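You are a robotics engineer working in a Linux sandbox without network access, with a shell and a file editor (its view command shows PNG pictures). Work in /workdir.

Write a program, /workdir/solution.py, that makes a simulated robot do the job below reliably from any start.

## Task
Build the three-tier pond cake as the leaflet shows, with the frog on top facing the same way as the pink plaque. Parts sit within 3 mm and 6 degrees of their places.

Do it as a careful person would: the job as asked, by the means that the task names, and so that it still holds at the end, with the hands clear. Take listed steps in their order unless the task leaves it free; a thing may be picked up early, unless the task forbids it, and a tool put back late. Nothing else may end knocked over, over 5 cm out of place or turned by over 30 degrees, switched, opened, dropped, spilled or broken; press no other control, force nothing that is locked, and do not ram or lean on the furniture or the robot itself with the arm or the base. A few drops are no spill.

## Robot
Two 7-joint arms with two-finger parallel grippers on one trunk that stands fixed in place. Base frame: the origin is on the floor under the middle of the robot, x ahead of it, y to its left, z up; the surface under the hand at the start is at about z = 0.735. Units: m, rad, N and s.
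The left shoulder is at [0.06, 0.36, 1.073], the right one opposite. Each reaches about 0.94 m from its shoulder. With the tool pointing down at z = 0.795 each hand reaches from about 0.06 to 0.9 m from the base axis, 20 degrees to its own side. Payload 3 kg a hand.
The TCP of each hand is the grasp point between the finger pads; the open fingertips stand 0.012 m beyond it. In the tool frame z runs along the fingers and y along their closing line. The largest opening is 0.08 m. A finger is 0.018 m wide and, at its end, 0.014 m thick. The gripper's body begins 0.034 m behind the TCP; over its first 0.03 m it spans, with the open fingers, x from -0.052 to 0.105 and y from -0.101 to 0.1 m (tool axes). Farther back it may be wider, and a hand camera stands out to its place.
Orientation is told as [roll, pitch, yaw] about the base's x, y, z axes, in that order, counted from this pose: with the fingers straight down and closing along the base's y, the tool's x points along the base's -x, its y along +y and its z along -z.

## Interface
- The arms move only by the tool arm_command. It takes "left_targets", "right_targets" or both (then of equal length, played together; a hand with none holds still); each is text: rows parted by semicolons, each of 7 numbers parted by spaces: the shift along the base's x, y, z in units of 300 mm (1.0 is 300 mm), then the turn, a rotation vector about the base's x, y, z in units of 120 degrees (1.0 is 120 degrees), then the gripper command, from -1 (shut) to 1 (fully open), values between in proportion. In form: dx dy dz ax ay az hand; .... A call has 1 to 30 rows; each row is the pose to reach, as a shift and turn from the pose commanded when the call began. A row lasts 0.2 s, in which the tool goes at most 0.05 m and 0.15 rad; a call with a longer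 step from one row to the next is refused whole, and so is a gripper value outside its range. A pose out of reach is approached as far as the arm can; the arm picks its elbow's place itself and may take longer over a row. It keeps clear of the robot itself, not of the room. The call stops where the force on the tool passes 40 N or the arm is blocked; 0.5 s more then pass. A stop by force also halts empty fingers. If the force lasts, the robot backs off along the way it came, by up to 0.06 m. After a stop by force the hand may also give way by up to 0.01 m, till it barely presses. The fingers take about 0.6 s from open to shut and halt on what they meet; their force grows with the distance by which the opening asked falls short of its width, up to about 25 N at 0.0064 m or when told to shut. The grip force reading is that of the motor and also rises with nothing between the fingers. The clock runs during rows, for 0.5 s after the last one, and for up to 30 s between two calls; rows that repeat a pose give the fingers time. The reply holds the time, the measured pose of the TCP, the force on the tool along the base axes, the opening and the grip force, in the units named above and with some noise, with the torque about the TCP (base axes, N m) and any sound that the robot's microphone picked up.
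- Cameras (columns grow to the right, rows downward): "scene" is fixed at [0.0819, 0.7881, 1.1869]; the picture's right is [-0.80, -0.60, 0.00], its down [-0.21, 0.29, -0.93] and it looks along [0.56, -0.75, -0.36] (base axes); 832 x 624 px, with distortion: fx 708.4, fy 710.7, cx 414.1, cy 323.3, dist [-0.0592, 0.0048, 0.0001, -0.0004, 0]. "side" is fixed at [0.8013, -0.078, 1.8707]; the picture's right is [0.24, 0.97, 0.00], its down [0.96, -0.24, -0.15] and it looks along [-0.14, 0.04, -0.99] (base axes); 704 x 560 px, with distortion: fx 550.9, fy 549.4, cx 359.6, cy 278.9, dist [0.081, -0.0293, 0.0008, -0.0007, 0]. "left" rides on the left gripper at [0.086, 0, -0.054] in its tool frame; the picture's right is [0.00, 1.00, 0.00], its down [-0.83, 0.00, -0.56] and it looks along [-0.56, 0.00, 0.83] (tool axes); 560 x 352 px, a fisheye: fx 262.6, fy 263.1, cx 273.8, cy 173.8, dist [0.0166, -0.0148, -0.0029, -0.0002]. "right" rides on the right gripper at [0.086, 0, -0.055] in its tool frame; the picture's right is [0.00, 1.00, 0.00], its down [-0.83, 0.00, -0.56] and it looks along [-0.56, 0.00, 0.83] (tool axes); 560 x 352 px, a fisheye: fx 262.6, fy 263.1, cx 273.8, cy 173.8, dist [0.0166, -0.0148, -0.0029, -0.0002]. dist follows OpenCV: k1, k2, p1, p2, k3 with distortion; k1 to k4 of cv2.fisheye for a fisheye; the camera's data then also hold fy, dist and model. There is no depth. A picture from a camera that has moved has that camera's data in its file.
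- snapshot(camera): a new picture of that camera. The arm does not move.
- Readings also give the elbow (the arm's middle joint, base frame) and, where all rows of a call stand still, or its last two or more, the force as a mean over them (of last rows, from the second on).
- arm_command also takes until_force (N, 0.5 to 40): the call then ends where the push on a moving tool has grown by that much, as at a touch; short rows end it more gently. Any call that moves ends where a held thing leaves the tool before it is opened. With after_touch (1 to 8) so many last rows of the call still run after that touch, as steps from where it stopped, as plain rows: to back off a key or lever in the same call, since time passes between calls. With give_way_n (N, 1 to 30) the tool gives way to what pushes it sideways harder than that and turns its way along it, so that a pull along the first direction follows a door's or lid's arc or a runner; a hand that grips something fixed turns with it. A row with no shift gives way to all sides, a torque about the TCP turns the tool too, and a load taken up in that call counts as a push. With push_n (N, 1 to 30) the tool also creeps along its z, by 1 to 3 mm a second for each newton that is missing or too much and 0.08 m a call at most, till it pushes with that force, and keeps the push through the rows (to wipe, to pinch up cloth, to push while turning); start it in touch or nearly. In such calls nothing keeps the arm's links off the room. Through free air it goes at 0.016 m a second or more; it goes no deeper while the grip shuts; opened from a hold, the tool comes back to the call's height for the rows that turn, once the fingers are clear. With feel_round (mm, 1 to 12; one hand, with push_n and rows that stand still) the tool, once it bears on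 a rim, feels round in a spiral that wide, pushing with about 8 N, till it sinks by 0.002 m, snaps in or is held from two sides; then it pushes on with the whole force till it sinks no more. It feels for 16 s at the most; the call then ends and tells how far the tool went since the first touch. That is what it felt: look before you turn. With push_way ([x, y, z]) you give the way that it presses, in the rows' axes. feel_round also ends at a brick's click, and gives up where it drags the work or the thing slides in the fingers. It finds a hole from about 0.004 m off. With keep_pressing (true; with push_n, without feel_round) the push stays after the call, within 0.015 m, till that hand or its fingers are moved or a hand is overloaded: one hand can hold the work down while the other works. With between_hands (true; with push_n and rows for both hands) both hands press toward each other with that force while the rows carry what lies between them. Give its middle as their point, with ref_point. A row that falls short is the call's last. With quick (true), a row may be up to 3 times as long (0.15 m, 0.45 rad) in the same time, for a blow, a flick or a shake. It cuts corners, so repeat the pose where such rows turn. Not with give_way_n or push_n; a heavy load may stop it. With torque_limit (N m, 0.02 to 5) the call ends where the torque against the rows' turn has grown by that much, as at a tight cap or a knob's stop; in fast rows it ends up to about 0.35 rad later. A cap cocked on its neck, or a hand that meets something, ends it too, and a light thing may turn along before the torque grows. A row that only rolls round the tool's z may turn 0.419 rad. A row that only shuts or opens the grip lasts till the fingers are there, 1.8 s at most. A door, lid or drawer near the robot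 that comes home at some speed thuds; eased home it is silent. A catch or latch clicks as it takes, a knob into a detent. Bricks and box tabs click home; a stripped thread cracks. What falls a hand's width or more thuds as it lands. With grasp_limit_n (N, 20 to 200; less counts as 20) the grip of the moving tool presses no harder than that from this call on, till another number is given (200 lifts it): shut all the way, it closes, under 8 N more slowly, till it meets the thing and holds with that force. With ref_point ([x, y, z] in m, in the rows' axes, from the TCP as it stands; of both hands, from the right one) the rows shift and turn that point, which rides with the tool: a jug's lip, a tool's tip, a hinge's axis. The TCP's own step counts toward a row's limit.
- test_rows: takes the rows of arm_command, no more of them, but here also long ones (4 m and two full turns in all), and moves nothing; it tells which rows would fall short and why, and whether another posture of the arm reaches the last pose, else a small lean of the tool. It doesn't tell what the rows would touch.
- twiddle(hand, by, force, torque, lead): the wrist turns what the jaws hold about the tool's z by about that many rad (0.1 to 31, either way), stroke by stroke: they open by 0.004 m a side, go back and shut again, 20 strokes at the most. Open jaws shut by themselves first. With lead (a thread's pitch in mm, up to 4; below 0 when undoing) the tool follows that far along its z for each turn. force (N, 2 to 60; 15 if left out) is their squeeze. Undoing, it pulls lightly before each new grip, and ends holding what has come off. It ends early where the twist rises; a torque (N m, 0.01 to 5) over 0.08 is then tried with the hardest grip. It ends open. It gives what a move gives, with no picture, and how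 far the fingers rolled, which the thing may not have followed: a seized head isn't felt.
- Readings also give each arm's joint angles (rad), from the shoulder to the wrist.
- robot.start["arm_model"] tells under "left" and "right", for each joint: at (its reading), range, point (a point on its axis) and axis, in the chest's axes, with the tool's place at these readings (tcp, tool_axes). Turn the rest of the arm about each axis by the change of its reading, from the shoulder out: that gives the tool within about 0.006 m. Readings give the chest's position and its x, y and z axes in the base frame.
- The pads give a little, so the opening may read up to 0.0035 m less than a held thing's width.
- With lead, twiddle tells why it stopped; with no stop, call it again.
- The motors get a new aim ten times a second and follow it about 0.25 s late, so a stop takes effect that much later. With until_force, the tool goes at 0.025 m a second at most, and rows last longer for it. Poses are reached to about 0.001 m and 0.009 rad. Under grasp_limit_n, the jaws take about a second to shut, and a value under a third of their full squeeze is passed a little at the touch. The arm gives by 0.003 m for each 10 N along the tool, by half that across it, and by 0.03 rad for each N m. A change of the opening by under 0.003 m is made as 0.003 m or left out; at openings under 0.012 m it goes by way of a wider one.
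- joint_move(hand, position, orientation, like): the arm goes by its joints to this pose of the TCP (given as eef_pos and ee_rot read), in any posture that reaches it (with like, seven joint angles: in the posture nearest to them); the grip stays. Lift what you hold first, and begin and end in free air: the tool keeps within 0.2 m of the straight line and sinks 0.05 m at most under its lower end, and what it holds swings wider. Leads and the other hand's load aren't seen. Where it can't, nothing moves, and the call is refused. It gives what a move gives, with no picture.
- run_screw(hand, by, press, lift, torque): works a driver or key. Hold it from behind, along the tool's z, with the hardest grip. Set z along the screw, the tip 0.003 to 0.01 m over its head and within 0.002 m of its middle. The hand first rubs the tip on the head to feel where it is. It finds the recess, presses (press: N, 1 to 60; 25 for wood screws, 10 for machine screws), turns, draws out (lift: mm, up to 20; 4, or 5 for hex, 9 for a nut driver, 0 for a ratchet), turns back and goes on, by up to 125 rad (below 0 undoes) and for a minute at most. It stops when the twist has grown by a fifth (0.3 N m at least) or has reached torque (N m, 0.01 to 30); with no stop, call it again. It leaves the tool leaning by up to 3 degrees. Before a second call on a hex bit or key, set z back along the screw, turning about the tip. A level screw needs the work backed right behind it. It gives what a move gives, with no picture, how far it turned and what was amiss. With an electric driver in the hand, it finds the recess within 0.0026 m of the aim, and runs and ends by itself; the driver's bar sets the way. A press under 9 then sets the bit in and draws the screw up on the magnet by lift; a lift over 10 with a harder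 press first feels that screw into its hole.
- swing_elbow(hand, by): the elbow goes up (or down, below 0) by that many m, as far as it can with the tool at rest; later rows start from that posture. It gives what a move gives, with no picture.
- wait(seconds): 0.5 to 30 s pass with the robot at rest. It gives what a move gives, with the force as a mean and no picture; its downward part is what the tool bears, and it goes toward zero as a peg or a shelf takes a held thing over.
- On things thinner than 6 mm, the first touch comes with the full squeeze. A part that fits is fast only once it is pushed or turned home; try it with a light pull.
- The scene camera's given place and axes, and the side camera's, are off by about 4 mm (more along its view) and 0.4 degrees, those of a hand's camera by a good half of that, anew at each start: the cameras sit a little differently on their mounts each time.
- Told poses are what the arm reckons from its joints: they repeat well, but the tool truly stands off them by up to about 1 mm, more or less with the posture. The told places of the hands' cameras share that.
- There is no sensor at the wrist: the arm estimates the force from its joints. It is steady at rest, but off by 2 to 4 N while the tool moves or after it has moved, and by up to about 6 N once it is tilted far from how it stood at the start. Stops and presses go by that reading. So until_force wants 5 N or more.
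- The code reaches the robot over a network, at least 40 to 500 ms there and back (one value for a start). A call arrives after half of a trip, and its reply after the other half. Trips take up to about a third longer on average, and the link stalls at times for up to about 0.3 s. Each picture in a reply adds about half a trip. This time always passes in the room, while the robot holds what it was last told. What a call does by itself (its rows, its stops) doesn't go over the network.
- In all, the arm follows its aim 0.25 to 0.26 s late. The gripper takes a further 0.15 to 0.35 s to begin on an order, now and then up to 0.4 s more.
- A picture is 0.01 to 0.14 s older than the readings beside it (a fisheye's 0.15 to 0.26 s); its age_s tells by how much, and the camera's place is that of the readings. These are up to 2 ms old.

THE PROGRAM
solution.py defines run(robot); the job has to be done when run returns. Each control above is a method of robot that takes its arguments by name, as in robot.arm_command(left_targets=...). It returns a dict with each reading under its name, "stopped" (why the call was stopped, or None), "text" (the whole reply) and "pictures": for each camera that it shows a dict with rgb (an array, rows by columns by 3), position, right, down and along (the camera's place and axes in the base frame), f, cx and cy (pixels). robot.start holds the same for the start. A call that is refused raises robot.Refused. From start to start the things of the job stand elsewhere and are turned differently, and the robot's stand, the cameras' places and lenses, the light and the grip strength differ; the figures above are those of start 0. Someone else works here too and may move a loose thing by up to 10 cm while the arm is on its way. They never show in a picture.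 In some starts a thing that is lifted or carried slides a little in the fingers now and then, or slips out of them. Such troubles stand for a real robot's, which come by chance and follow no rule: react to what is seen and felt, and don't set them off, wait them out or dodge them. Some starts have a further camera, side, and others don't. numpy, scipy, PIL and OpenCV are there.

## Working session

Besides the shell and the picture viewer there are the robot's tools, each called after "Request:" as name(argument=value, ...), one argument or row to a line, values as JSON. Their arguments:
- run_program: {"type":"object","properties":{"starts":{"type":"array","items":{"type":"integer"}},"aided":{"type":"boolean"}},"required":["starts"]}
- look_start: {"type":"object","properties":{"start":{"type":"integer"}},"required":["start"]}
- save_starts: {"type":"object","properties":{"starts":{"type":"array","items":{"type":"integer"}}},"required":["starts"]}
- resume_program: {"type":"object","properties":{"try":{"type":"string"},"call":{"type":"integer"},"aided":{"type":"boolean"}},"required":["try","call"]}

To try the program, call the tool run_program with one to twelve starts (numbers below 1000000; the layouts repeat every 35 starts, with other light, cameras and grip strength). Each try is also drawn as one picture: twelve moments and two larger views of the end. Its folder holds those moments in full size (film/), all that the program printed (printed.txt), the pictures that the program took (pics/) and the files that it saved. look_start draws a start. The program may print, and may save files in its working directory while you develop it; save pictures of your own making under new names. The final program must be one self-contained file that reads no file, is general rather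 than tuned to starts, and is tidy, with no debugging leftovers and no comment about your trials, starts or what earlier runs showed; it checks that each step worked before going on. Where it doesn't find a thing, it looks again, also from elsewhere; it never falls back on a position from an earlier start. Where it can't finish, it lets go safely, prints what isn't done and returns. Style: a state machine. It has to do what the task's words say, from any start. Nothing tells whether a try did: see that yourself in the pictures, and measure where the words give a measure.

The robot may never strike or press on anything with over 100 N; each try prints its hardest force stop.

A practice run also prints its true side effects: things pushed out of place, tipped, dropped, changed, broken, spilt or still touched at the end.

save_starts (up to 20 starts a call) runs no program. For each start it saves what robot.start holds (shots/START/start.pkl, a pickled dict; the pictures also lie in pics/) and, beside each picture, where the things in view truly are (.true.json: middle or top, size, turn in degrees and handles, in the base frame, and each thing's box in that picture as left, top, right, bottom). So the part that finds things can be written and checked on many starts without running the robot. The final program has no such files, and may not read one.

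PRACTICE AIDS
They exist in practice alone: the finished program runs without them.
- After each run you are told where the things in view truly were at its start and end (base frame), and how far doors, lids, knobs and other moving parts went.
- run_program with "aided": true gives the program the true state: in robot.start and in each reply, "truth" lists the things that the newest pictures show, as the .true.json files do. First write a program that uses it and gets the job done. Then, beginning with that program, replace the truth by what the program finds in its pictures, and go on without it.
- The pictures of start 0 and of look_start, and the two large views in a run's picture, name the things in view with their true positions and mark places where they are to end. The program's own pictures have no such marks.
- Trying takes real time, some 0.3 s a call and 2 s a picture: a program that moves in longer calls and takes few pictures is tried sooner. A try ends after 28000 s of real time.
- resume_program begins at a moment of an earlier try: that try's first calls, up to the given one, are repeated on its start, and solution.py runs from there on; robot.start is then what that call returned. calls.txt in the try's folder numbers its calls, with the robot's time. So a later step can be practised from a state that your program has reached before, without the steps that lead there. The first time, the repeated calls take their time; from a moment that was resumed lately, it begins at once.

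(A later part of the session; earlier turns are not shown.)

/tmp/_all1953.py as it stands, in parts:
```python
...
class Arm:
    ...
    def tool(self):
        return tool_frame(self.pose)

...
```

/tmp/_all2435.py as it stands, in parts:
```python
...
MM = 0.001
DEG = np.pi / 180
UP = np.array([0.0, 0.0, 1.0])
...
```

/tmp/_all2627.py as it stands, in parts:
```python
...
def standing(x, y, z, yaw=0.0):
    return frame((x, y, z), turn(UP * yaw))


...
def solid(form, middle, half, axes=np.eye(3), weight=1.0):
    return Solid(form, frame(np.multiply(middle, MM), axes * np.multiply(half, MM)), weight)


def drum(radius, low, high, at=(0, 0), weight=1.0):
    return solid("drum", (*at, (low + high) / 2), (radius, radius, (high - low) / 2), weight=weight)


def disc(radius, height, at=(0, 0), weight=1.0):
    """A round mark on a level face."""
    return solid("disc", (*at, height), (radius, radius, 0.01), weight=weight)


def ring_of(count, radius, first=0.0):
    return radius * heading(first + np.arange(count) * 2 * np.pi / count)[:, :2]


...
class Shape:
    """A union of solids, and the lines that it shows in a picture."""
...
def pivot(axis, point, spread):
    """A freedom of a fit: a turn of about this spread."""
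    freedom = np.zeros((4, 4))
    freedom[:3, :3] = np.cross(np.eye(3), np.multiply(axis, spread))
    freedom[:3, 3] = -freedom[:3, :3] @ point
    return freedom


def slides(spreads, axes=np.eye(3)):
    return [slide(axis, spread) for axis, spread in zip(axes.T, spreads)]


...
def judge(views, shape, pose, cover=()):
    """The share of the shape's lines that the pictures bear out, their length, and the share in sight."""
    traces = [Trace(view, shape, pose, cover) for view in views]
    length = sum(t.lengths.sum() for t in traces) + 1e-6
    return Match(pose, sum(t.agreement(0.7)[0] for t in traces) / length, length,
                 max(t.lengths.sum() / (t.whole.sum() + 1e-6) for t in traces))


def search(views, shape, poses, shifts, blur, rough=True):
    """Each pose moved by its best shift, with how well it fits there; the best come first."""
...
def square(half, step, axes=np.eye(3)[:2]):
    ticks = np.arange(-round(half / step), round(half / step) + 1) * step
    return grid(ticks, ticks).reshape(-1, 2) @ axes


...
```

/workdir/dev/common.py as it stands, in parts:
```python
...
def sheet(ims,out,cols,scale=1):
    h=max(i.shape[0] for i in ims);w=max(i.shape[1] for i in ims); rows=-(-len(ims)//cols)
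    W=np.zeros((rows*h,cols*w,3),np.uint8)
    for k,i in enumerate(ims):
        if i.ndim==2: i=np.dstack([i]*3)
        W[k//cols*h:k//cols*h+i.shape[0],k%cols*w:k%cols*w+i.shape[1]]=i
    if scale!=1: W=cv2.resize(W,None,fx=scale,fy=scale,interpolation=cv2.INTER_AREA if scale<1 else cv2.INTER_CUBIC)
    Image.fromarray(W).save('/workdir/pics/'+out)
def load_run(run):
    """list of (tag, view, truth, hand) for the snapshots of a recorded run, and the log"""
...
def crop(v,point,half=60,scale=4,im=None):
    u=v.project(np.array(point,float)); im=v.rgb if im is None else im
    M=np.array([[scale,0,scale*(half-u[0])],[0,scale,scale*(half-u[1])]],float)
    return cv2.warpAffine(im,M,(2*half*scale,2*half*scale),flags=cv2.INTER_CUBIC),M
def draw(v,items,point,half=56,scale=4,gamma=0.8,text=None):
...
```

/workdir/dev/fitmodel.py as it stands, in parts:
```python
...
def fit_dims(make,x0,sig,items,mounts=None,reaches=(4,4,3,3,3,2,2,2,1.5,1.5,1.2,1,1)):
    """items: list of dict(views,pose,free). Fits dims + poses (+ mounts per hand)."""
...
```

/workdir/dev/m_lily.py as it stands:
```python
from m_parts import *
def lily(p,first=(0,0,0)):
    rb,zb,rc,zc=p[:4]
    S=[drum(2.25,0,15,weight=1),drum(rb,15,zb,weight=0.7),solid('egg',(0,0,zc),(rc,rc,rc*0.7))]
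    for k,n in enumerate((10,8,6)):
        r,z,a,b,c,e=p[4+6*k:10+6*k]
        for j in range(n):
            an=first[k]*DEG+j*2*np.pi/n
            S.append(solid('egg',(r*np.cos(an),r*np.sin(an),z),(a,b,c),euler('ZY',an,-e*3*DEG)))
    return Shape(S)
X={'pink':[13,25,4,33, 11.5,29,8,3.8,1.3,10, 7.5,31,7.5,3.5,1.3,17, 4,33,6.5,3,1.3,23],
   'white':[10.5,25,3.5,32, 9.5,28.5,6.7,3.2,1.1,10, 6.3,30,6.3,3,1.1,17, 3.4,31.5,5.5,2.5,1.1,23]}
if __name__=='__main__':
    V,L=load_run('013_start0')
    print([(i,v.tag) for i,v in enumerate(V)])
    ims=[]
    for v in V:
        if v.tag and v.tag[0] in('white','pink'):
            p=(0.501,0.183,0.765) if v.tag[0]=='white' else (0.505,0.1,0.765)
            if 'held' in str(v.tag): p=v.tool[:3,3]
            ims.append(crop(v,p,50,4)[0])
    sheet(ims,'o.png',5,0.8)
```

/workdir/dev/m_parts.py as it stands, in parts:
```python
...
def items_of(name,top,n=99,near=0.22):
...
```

View /workdir/pics/o.png

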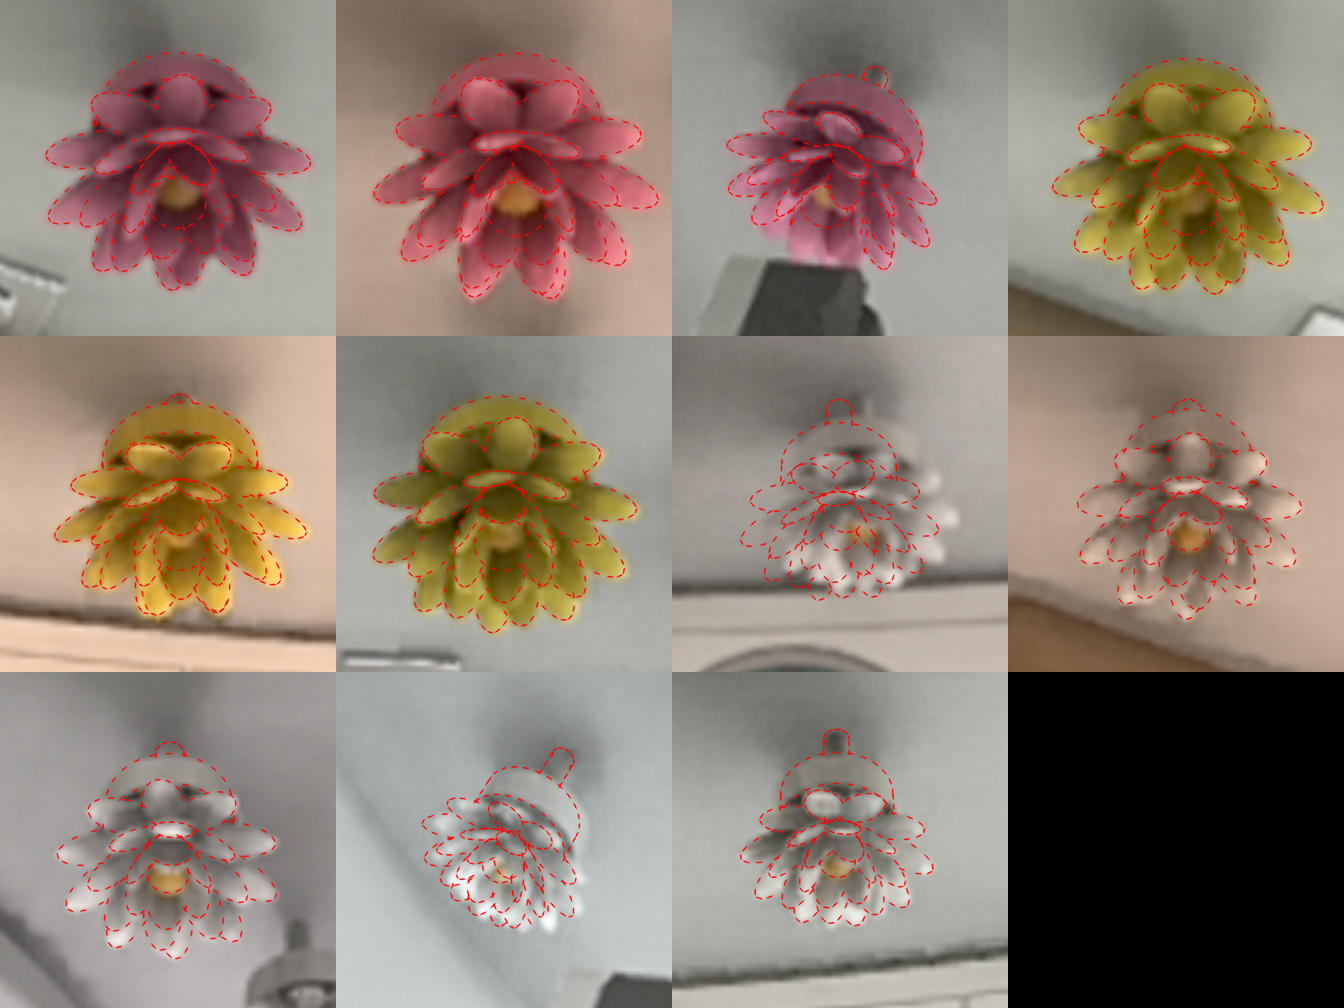

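```bash
cd /workdir; cat > dev/m_all.py <<'E'
from m_lily import *
def prep(it,S,one=False):
    out=[]
    for i in it:
        if one: i['views']=i['views'][:1]
        # every view gets its own small shift: the cameras are only calibrated to ~1 mm
        for v in i['views']:
            p=search([v],S,[i['pose']],square(0.005,0.0005),1.0,False)[0][1]
            out.append(dict(views=[v],pose=p,free=slides([1*MM,1*MM,0.3*MM])+[pivot(UP,p[:3,3],0.5*DEG)]))
    return out
def go(name,top,make,x0,sig=1,half=50,scale=3,it=None,one=False):
    it=prep(it or items_of(name,top),make(x0),one)
    x,S=fit_dims(make,x0,sig,it,reaches=(3,2.5,2,2,1.5,1.5,1.2,1,1,1)); print(name,x)
    print('  q',np.array([judge(i['views'],S,i['fit']).quality*100 for i in it]).round().astype(int))
    return x,[draw(i['views'][0],[(S,i['fit'])],i['pose'][:3,3]+[0,0,top/2000],half,scale,0.7) for i in it]
def pillar(p):
    rp,zp,rf,z1,rs,z2,zt,rh,rh2=p
    return Shape([drum(rp,0,zp),drum(rf,zp,z1),drum(rs,z1,z2,weight=0.6),drum(rf,z2,zt),disc(rh,zt+0.01),disc(rh2,zt+0.01,weight=0.3)])
def small(p):
    r,h,rp,zp=p
    return Shape([drum(r,3,h),drum(rp,h,zp)])
def pad(p):
    r,h,ri,rh,zh=p
    return Shape([drum(r,0,h),disc(ri,h+0.01),disc(rh,zh+12)])
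def middle(p):
    rp,z0,z1,r,h,rq,zq,rg,zg,R,rs,zs,rh,zh=p
    S=[drum(rp,z0,z1,weight=0.3),drum(r,z1,h,weight=0.5),drum(rq,h,zq),drum(rg,zq,zg)]
    for at in ring_of(4,R): S+=[disc(rs,zs,at),disc(rh,zh,at,0.5)]
    return Shape(S)
if __name__=='__main__':
    ims=[]
    mk=lambda p:lily(p,(18,17.4,35.4))
    x,I=go('pink',39,mk,[12.4,22.1,3.9,31,10.8,26.6,9.2,3.3,1.1,10.2,8.1,29.5,8.3,3.3,1.,17.6,5.,30.9,7.1,3.1,0.9,24.9],it=items_of('pink',39)+items_of('yellow',39)); ims+=I[:3]
    x,I=go('white',37,mk,[9.9,22.1,3.2,29.5,8.8,26,7.5,2.7,1,10.2,6.6,28.3,6.7,2.7,.9,17.6,4.,29.5,5.8,2.6,0.8,24.9]); ims+=I[:3]
    x,I=go('pillar',61,pillar,[4.75,15,10,19,8.5,57,61,4.5,5.5]); ims+=I[:3]
    x,I=go('small',51,small,[27.5,36,4,51],half=75,scale=2); ims+=I[:3]
    x,I=go('middle',105,middle,[67,10,15,60,57,11,90,4.5,105,42,5.6,58,2.4,57.5],half=150,scale=1); ims+=I[:3]
    sheet(ims,'o.png',6,0.85)
    sheet([crop(i['views'][0],i['pose'][:3,3]+[0,0,0.05],130,2)[0] for i in items_of('middle',105)],'o2.png',3)
E
cd dev; python m_all.py
```

```text
pink [12.7 22.   3.3 29.4 11.3 26.3  8.9  3.4  1.1 10.5  8.1 28.8  8.8  3.4  1.1 18.1  4.5 29.4  8.6  3.4  1.  24.2]
  q [45 30 35 39 22 38 44 37 44 51 52 44 42 40 36 48 35 40 29 35 34 42 45 40 44 37 45 47 34 46 42 51 40 29 46 55 42 44 44]
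white [10.2 22.1  2.7 29.3  9.4 25.7  7.1  2.8  1.3 11.2  6.9 28.2  6.7  2.7  1.1 18.3  3.9 29.   5.6  2.7  1.2 24.8]
  q [20 24 30 24 25 33 27 23 34 38 28 24 26 24 22 29 30 22 25 34 20 29 41 37 24 21 41 22 25]
pillar [ 4.  16.6 10.4 16.7  9.1 60.4 60.5  4.5  5.5]
  q [72 78 76 62 70 69 64 73 72 56 60 78 71 67 76 80 75 68 65 70 63 77 68 62 69 64 63 74 65 66 86 88 79 60]
small [25.8 36.   3.6 52.1]
  q [53 67 44 59 58 63 70 -2 52]
middle [ 65.7   8.7  14.6  58.3  56.   11.1  90.1   4.8 103.4  42.1   5.4  57.5   2.4  56.3]
  q [72 61 67 60 64 69 61 69 66 68 58]
```

View /workdir/pics/o.png

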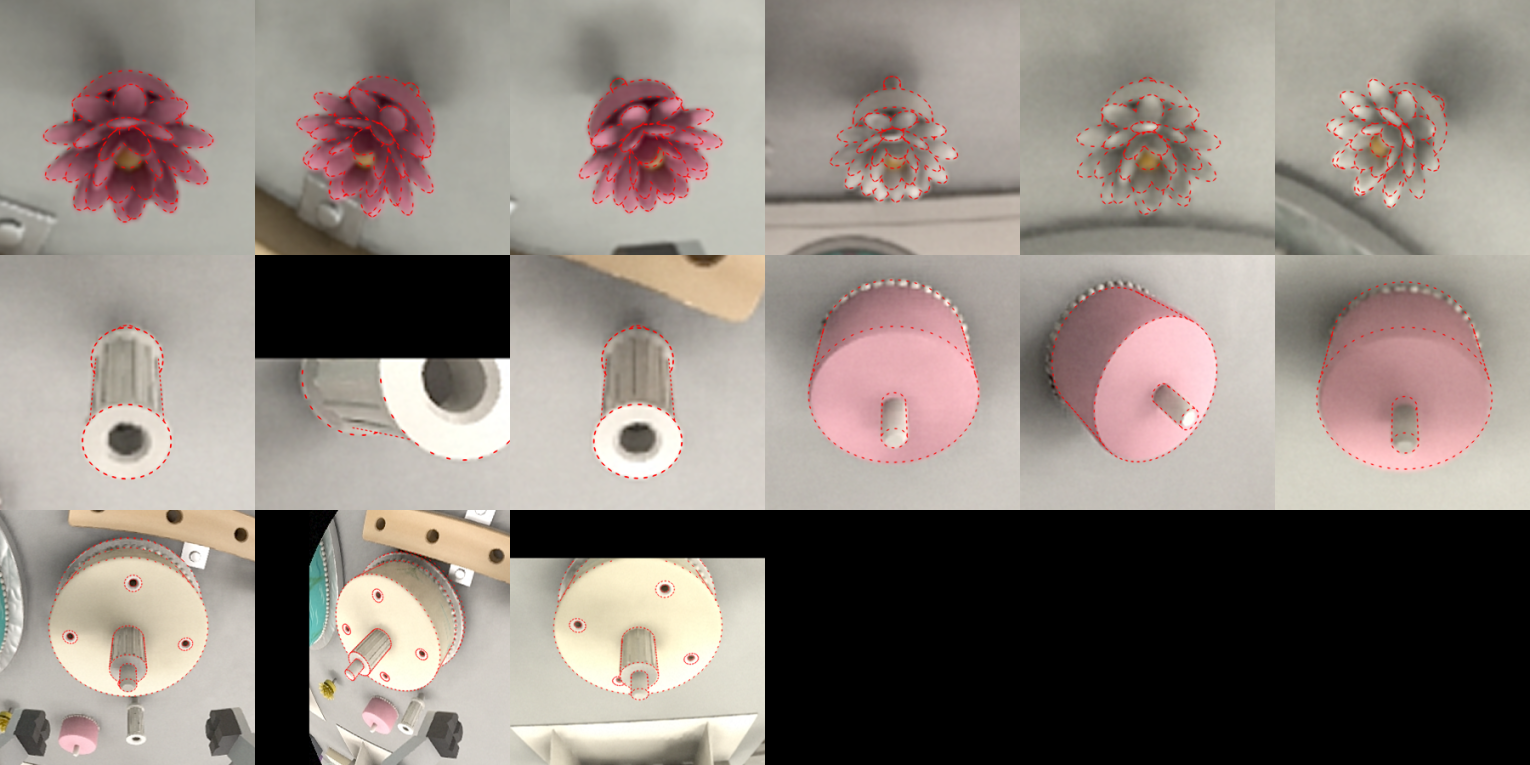

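View /workdir/pics/o2.png

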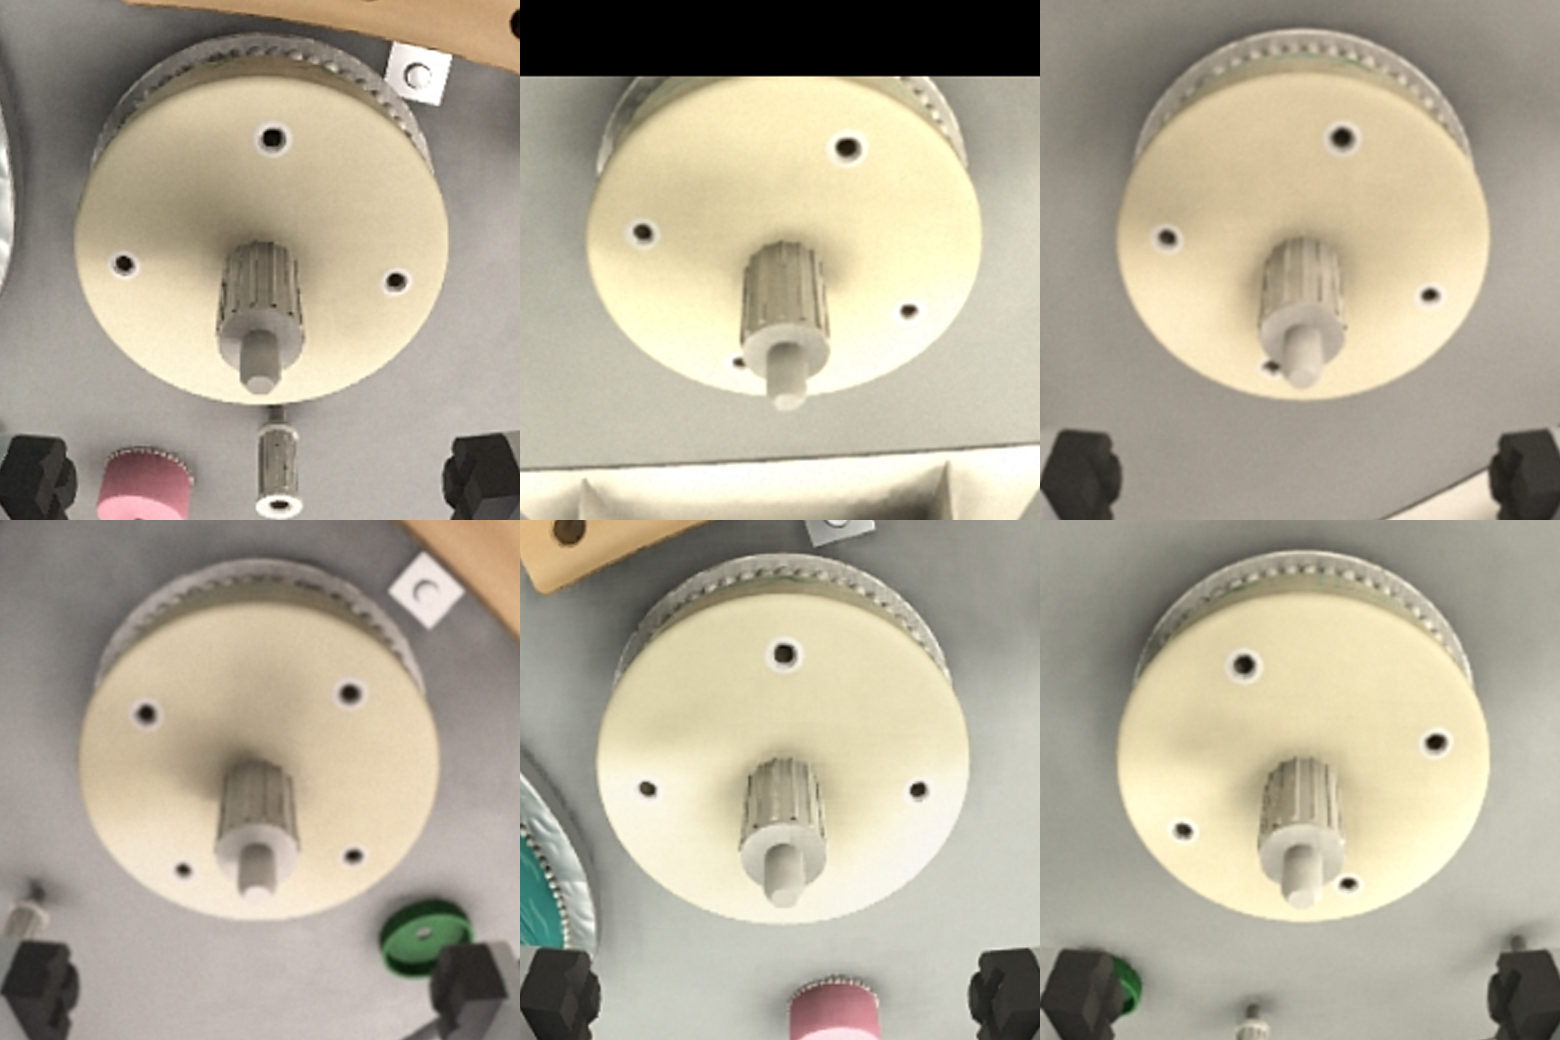

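```bash
cd /workdir; cat > dev/m_all2.py <<'E'
from m_all import *
def pillar(p):
    rp,rf,rs,zt,rh,zh=p
    return Shape([drum(rp,0,15),drum(rf,15,18,weight=0.6),drum(rs,18,58,weight=0.6),drum(rf,58,zt),disc(rh,zh)])
def small(p):
    r,h,rp,zp,rb=p
    return Shape([drum(rb,0,4,weight=0.3),drum(r,4,h),drum(rp,h,zp)])
def pad(p):
    r,h,ri,rh,zh,rfl=p
    return Shape([drum(r,0,2.5,weight=0.5),solid('disc',(0,0,h),(r,r,0.01)),disc(ri,h,weight=0.5),disc(rh,zh),disc(rfl,3,weight=0.3)])
def frog(p):
    it=iter(p); n=lambda k:[next(it) for _ in range(k)]
    S=[]
    for _ in range(2):
        x,z,a,b,c=n(5); S.append(solid('egg',(x,0,z),(a,b,c)))
    x,z,a,b,c=n(5); S.append(solid('egg',(x,0,z),(a,b,c)))
    for _ in range(2):
        x,y,z,a,b,c=n(6); S+=[solid('egg',(x,s*y,z),(a,b,c)) for s in (1,-1)]
    y,=n(1)
    for _ in range(3):
        x,z,r=n(3); S+=[solid('egg',(x,s*y,z),(r,r,r)) for s in (1,-1)]
    return Shape(S)
if __name__=='__main__':
    ims=[]
    x,I=go('pillar',61,pillar,[4.5,10,8.7,61,4.5,61.1],[1,1,1,0.1,1,0.1],half=50,scale=4); ims+=I[:1]+I[2:3]
    x,I=go('small',51,small,[26,35,3.6,51,27.3],half=75,scale=3); ims+=I[:2]
    x,I=go('pad',15,pad,[26.5,15,24,4.5,3,24],half=75,scale=3); ims+=I[:2]
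    V,L=load_run('013_start0')
    it=items_of('frog',38)+[dict(views=[v for v in V if v.tag and v.tag[0]=='frog'][:5],pose=standing(0.540,-0.346,0.735,-160*DEG))]
    x,I=go('frog',38,frog,[0.2,10.8,13.2,13.7,11.7, 3.5,25.5,11,13.5,7, 9.5,10.8,4,8.7,7.8, -2.7,13.8,6.1,7.7,4.4,6, 13,9,2.5,4.5,2.6,2.1, 7.6, 4.6,34,4.4, 6.8,34.4,4, 9.8,34.8,1.7],half=56,scale=4,it=it); ims+=I[:3]+I[-3:]
    sheet(ims,'o.png',4,0.85)
    sheet([crop(v,(0.749,-0.297,0.785) if k<3 else v.tool[:3,3]-[0,0,0.02],100,3)[0] for k,v in enumerate(V[14:])],'o2.png',3,0.8)
E
cd dev; python m_all2.py
```

```text
pillar [ 3.9 10.4  9.1 60.6  5.5 61. ]
  q [67 72 71 60 62 66 62 63 68 53 57 68 61 63 64 70 68 61 58 58 60 64 63 57 63 60 56 65 56 60 81 76 74 61]
small [25.6 35.4  3.4 51.  27.5]
  q [58 60 55 58 60 65 67 -2 61]
pad [25.4 15.1 23.9  4.5  4.5 25.1]
  q [82 85 85 85 85 85]
frog [-0.3  9.8 13.1 13.8 12.2  3.6 25.3 11.6 13.3  7.6 11.3 10.   1.4  8.4  8.3 -1.5 13.3  5.8  9.4  4.6  6.8 13.3 11.   0.9  4.4  3.3  2.8  7.4  4.4 33.4  4.7  6.2 34.   3.9  9.  34.3  1.7]
  q [63 60 52 55 49 54 49 53 62 54 54 60]Traceback (most recent call last):
  File "/workdir/dev/m_all2.py", line 32, in <module>
    sheet([crop(v,(0.749,-0.297,0.785) if k<3 else v.tool[:3,3]-[0,0,0.02],100,3)[0] for k,v in enumerate(V[14:])],'o2.png',3,0.8)
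                                                   ~~~~~~^^^^^^
TypeError: 'NoneType' object is not subscriptable
```

View /workdir/pics/o.png

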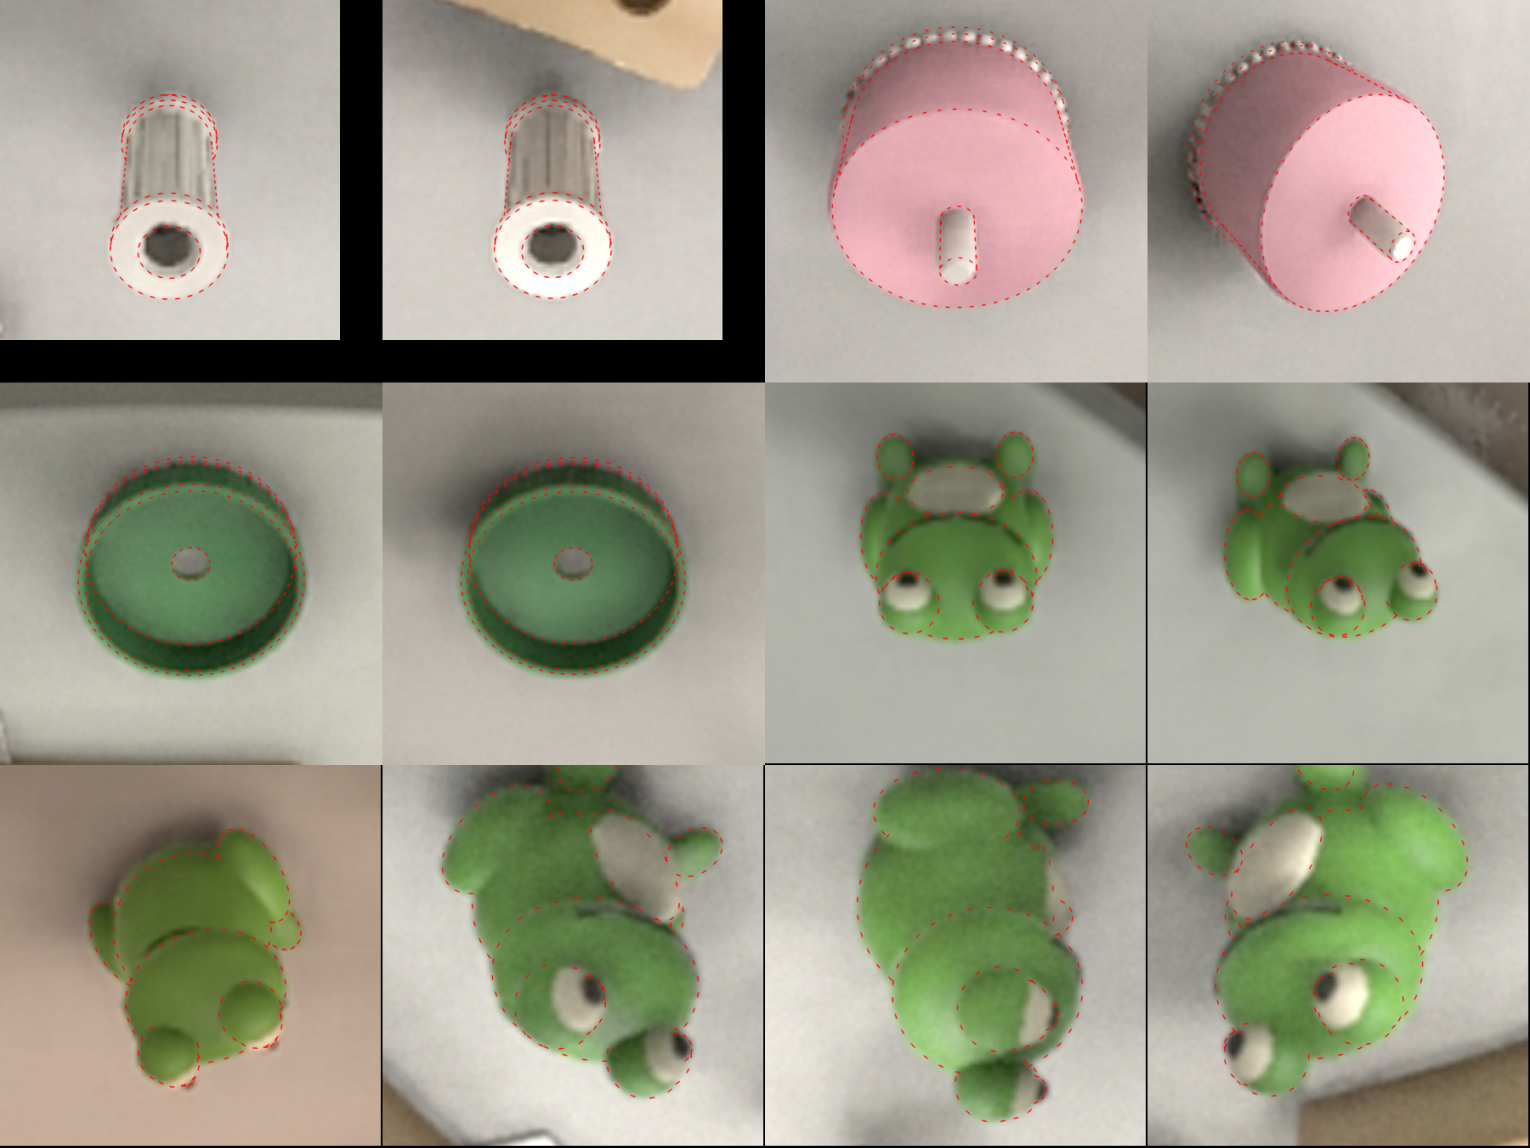

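View /workdir/pics/o2.png

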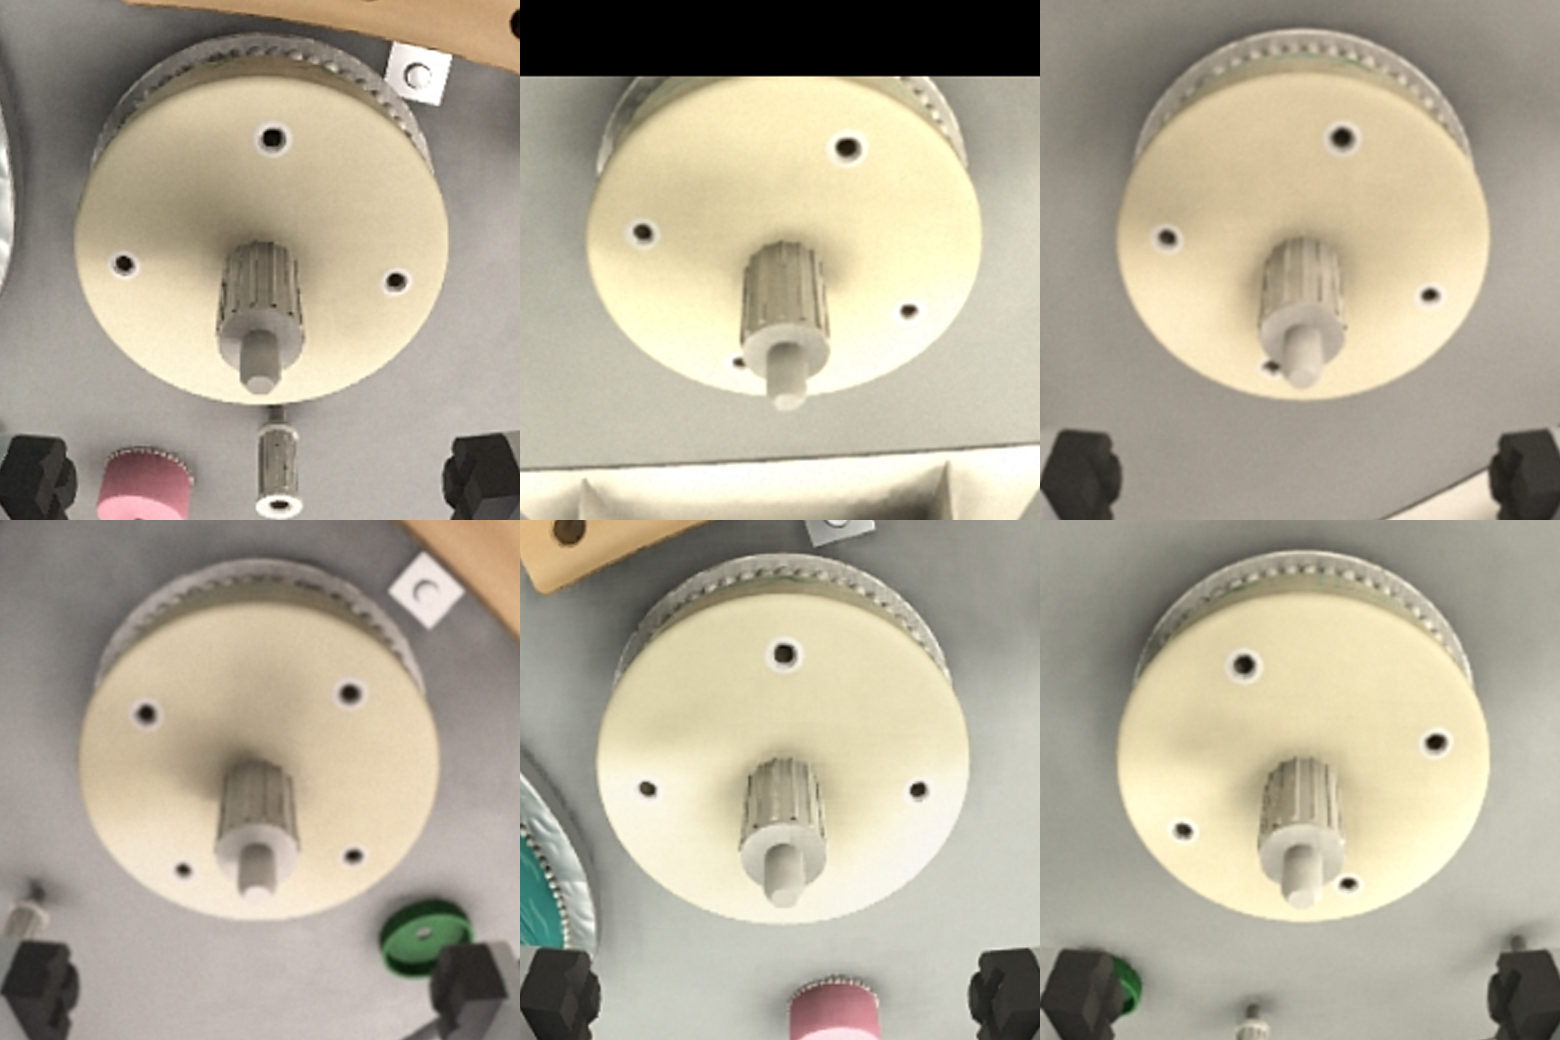

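```bash
cd /workdir; cat > dev/m_all3.py <<'E'
from m_all import *
def pillar(p):
    rp,rf,rs,rh,zh,rh2=p
    return Shape([drum(rp,0,15),drum(rf,15,18,weight=0.6),drum(rs,18,58,weight=0.6),drum(10,58,59.5,weight=0),disc(rf,61),disc(rh,zh),disc(rh2,61,weight=0.4)])
def pad(p):
    r0,r,h,ri,rh,zh,rfl=p
    return Shape([disc(r0,0,weight=0.5),drum(24,0,2.5,weight=0),disc(r,h),disc(ri,15,weight=0.5),disc(rh,zh),disc(rfl,3,weight=0.3)])
def rush(p):
    rp,z0,rc,z1,rs,zh,rh,hh,zt=p
    return Shape([drum(rp,0,z0),drum(rc,z0,z1,weight=0.5),drum(rs,z1,zh),solid('egg',(0,0,zh),(rh,rh,hh))])
if __name__=='__main__':
    ims=[]
    x,I=go('pillar',61,pillar,[4.5,10,8.7,4.4,60,5.6],[1,1,1,1,0.3,1],half=50,scale=4); ims+=I[:1]+I[2:3]
    x,I=go('pad',15,pad,[26,26.5,14.5,24,4.5,3,24],half=66,scale=3); ims+=I[:2]
    V,L=load_run('013_start0')
    ims+=[crop(v,(0.749,-0.297,0.785) if k<3 else v.tool[:3,3]-[0,0,0.02],100,2)[0] for k,v in enumerate(V[14:]) if v.tool is not None]
    ims+=[crop(v,(0.749,-0.297,0.785),50,4)[0] for s in (2,9,12) for v in get(s)[0] if False]
    ims.append(crop(V[18],V[17].tool[:3,3],40,5)[0]); print(V[18].hand,V[17].tool[:3,3],V[19].tool[:3,3])
    sheet(ims,'o.png',4,0.95)
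E
cd dev; python m_all3.py
```

```text
pillar [ 3.8 10.4  9.1  4.2 59.6  5.5]
  q [70 73 72 65 69 69 63 70 72 61 65 78 69 68 72 79 74 67 60 70 64 74 67 64 72 66 65 72 66 67 80 84 77 70]
pad [24.9 25.7 13.3 24.1  4.6  3.2 23.9]
  q [82 84 83 84 84 82]
scene [ 0.7 -0.   0.9] [ 0.7 -0.   0.9]
```

View /workdir/pics/o.png

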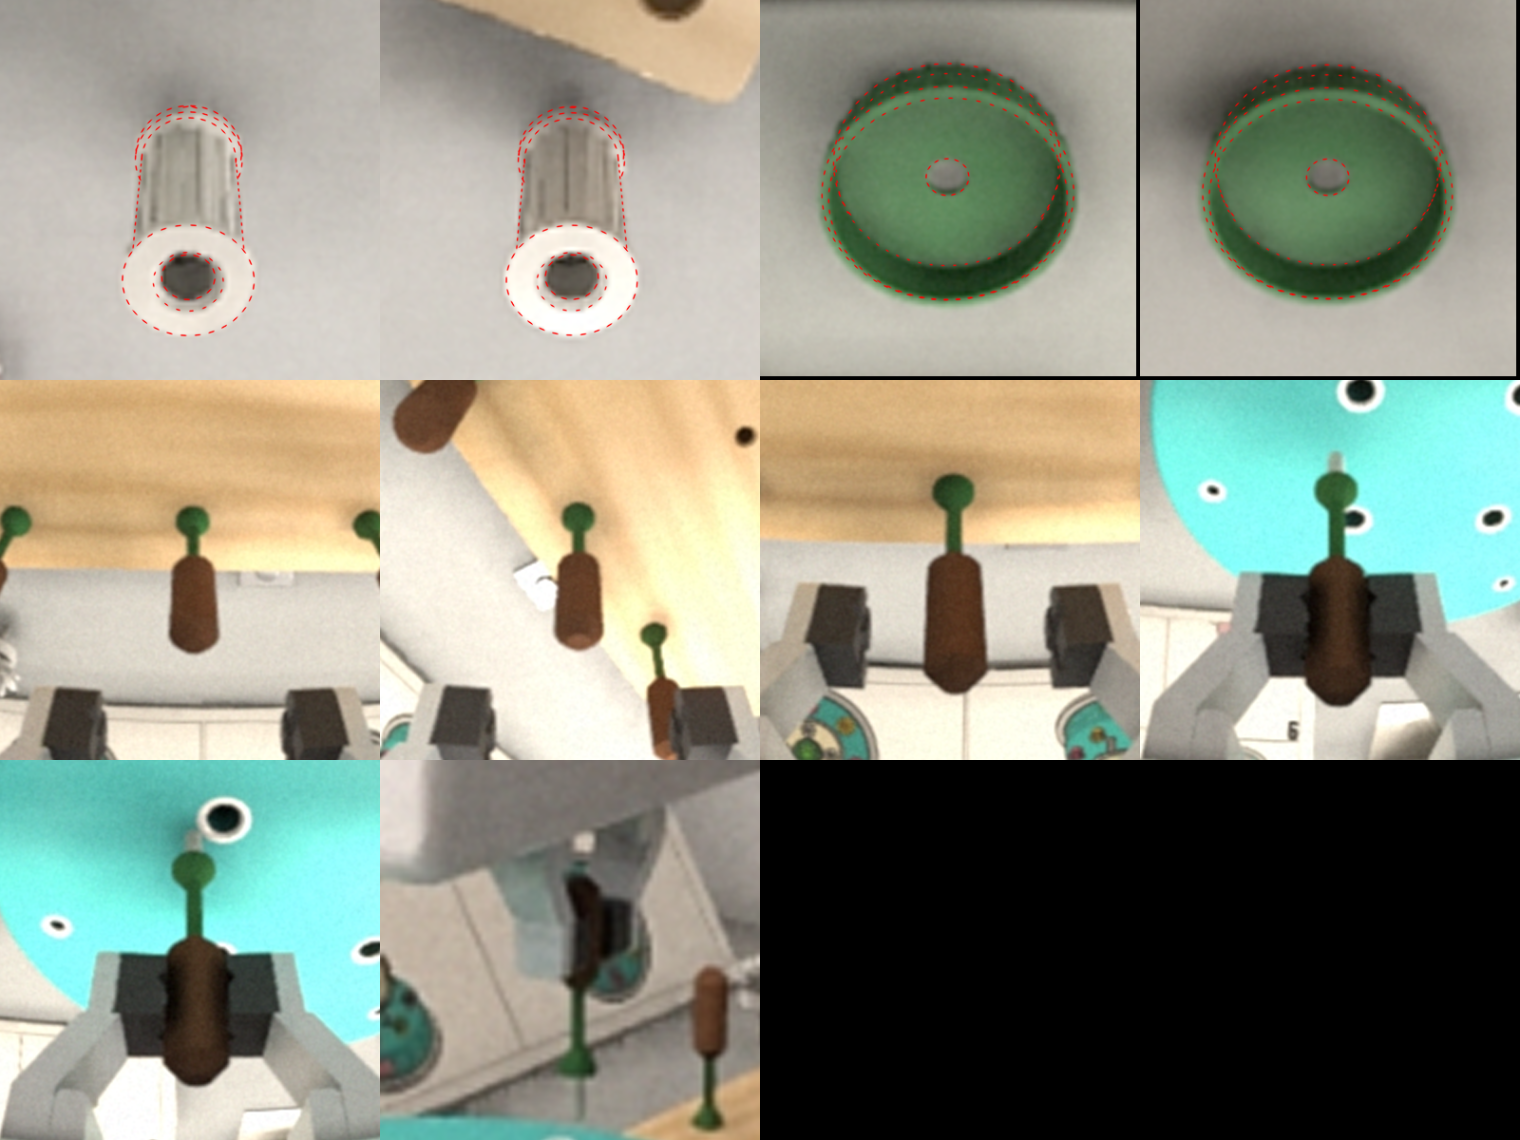

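```bash
cd /workdir; cat > dev/m_rush.py <<'E'
from m_all import *
def rush(p):
    rp,zp,rc,zc,rs,z0,z1,rh,rt,b=p
    return Shape([drum(rp,-zp,0),drum(rc,0,zc),drum(rs,zc,z0),drum(rh,z0,z1),drum(rt,z0-b,z1+b,weight=0.5)])
V,L=load_run('013_start0')
x0=[2,21,5.5,1,2,25,52,6.5,4,3]
it=[dict(views=V[14:17],pose=standing(0.749,-0.297,0.761),free=slides([1*MM,1*MM,0.1*MM]))]
for v in (V[17],V[19]):
    it.append(dict(views=[v],pose=standing(*(v.tool[:3,3]-[0,0,0.042])),free=slides([0.7*MM,0.3*MM,0.3*MM])))
print(V[16].tool[:3,3]*1000,V[17].tool[:3,3]*1000,V[19].tool[:3,3]*1000)
x,S=fit_dims(rush,x0,[.5,3,.5,.5,.5,2,2,.5,1,1],it,True); print(x)
for i in it: print((i['fit']-i['pose'])[:3,3]*1000,judge(i['views'],S,i['fit']).quality)
ims=[draw(v,[(S,i['fit'])],i['pose'][:3,3]+[0,0,0.025],80,3,0.7) for i in it for v in i['views']]
sheet(ims,'o.png',5,0.65)
sheet([v.rgb for s in (2,26,14) for v in get(s)[0] if v.tag[0]=='overview']+[v.rgb for v in get(14)[0] if v.tag[0]=='survey'],'o2.png',3,0.9)
E
cd dev; python m_rush.py
```

```text
[ 748.8 -296.5  809.8] [659.7 -20.  899.9] [660.2 -19.8 869.6]
mounts {'right': array([-2. ,  3. , -4.9,  0.3, -0.1,  0. ])}
[ 2.2 15.6  6.   0.1  1.8 30.  56.7  6.2  2.8  3.7]
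[-1.  -1.3  0. ] 0.6975933111178324
[-1.3 -0.5 -0.3] 0.6295986869475353
[-1.6 -1.  -0.1] 0.6139546246030333
```

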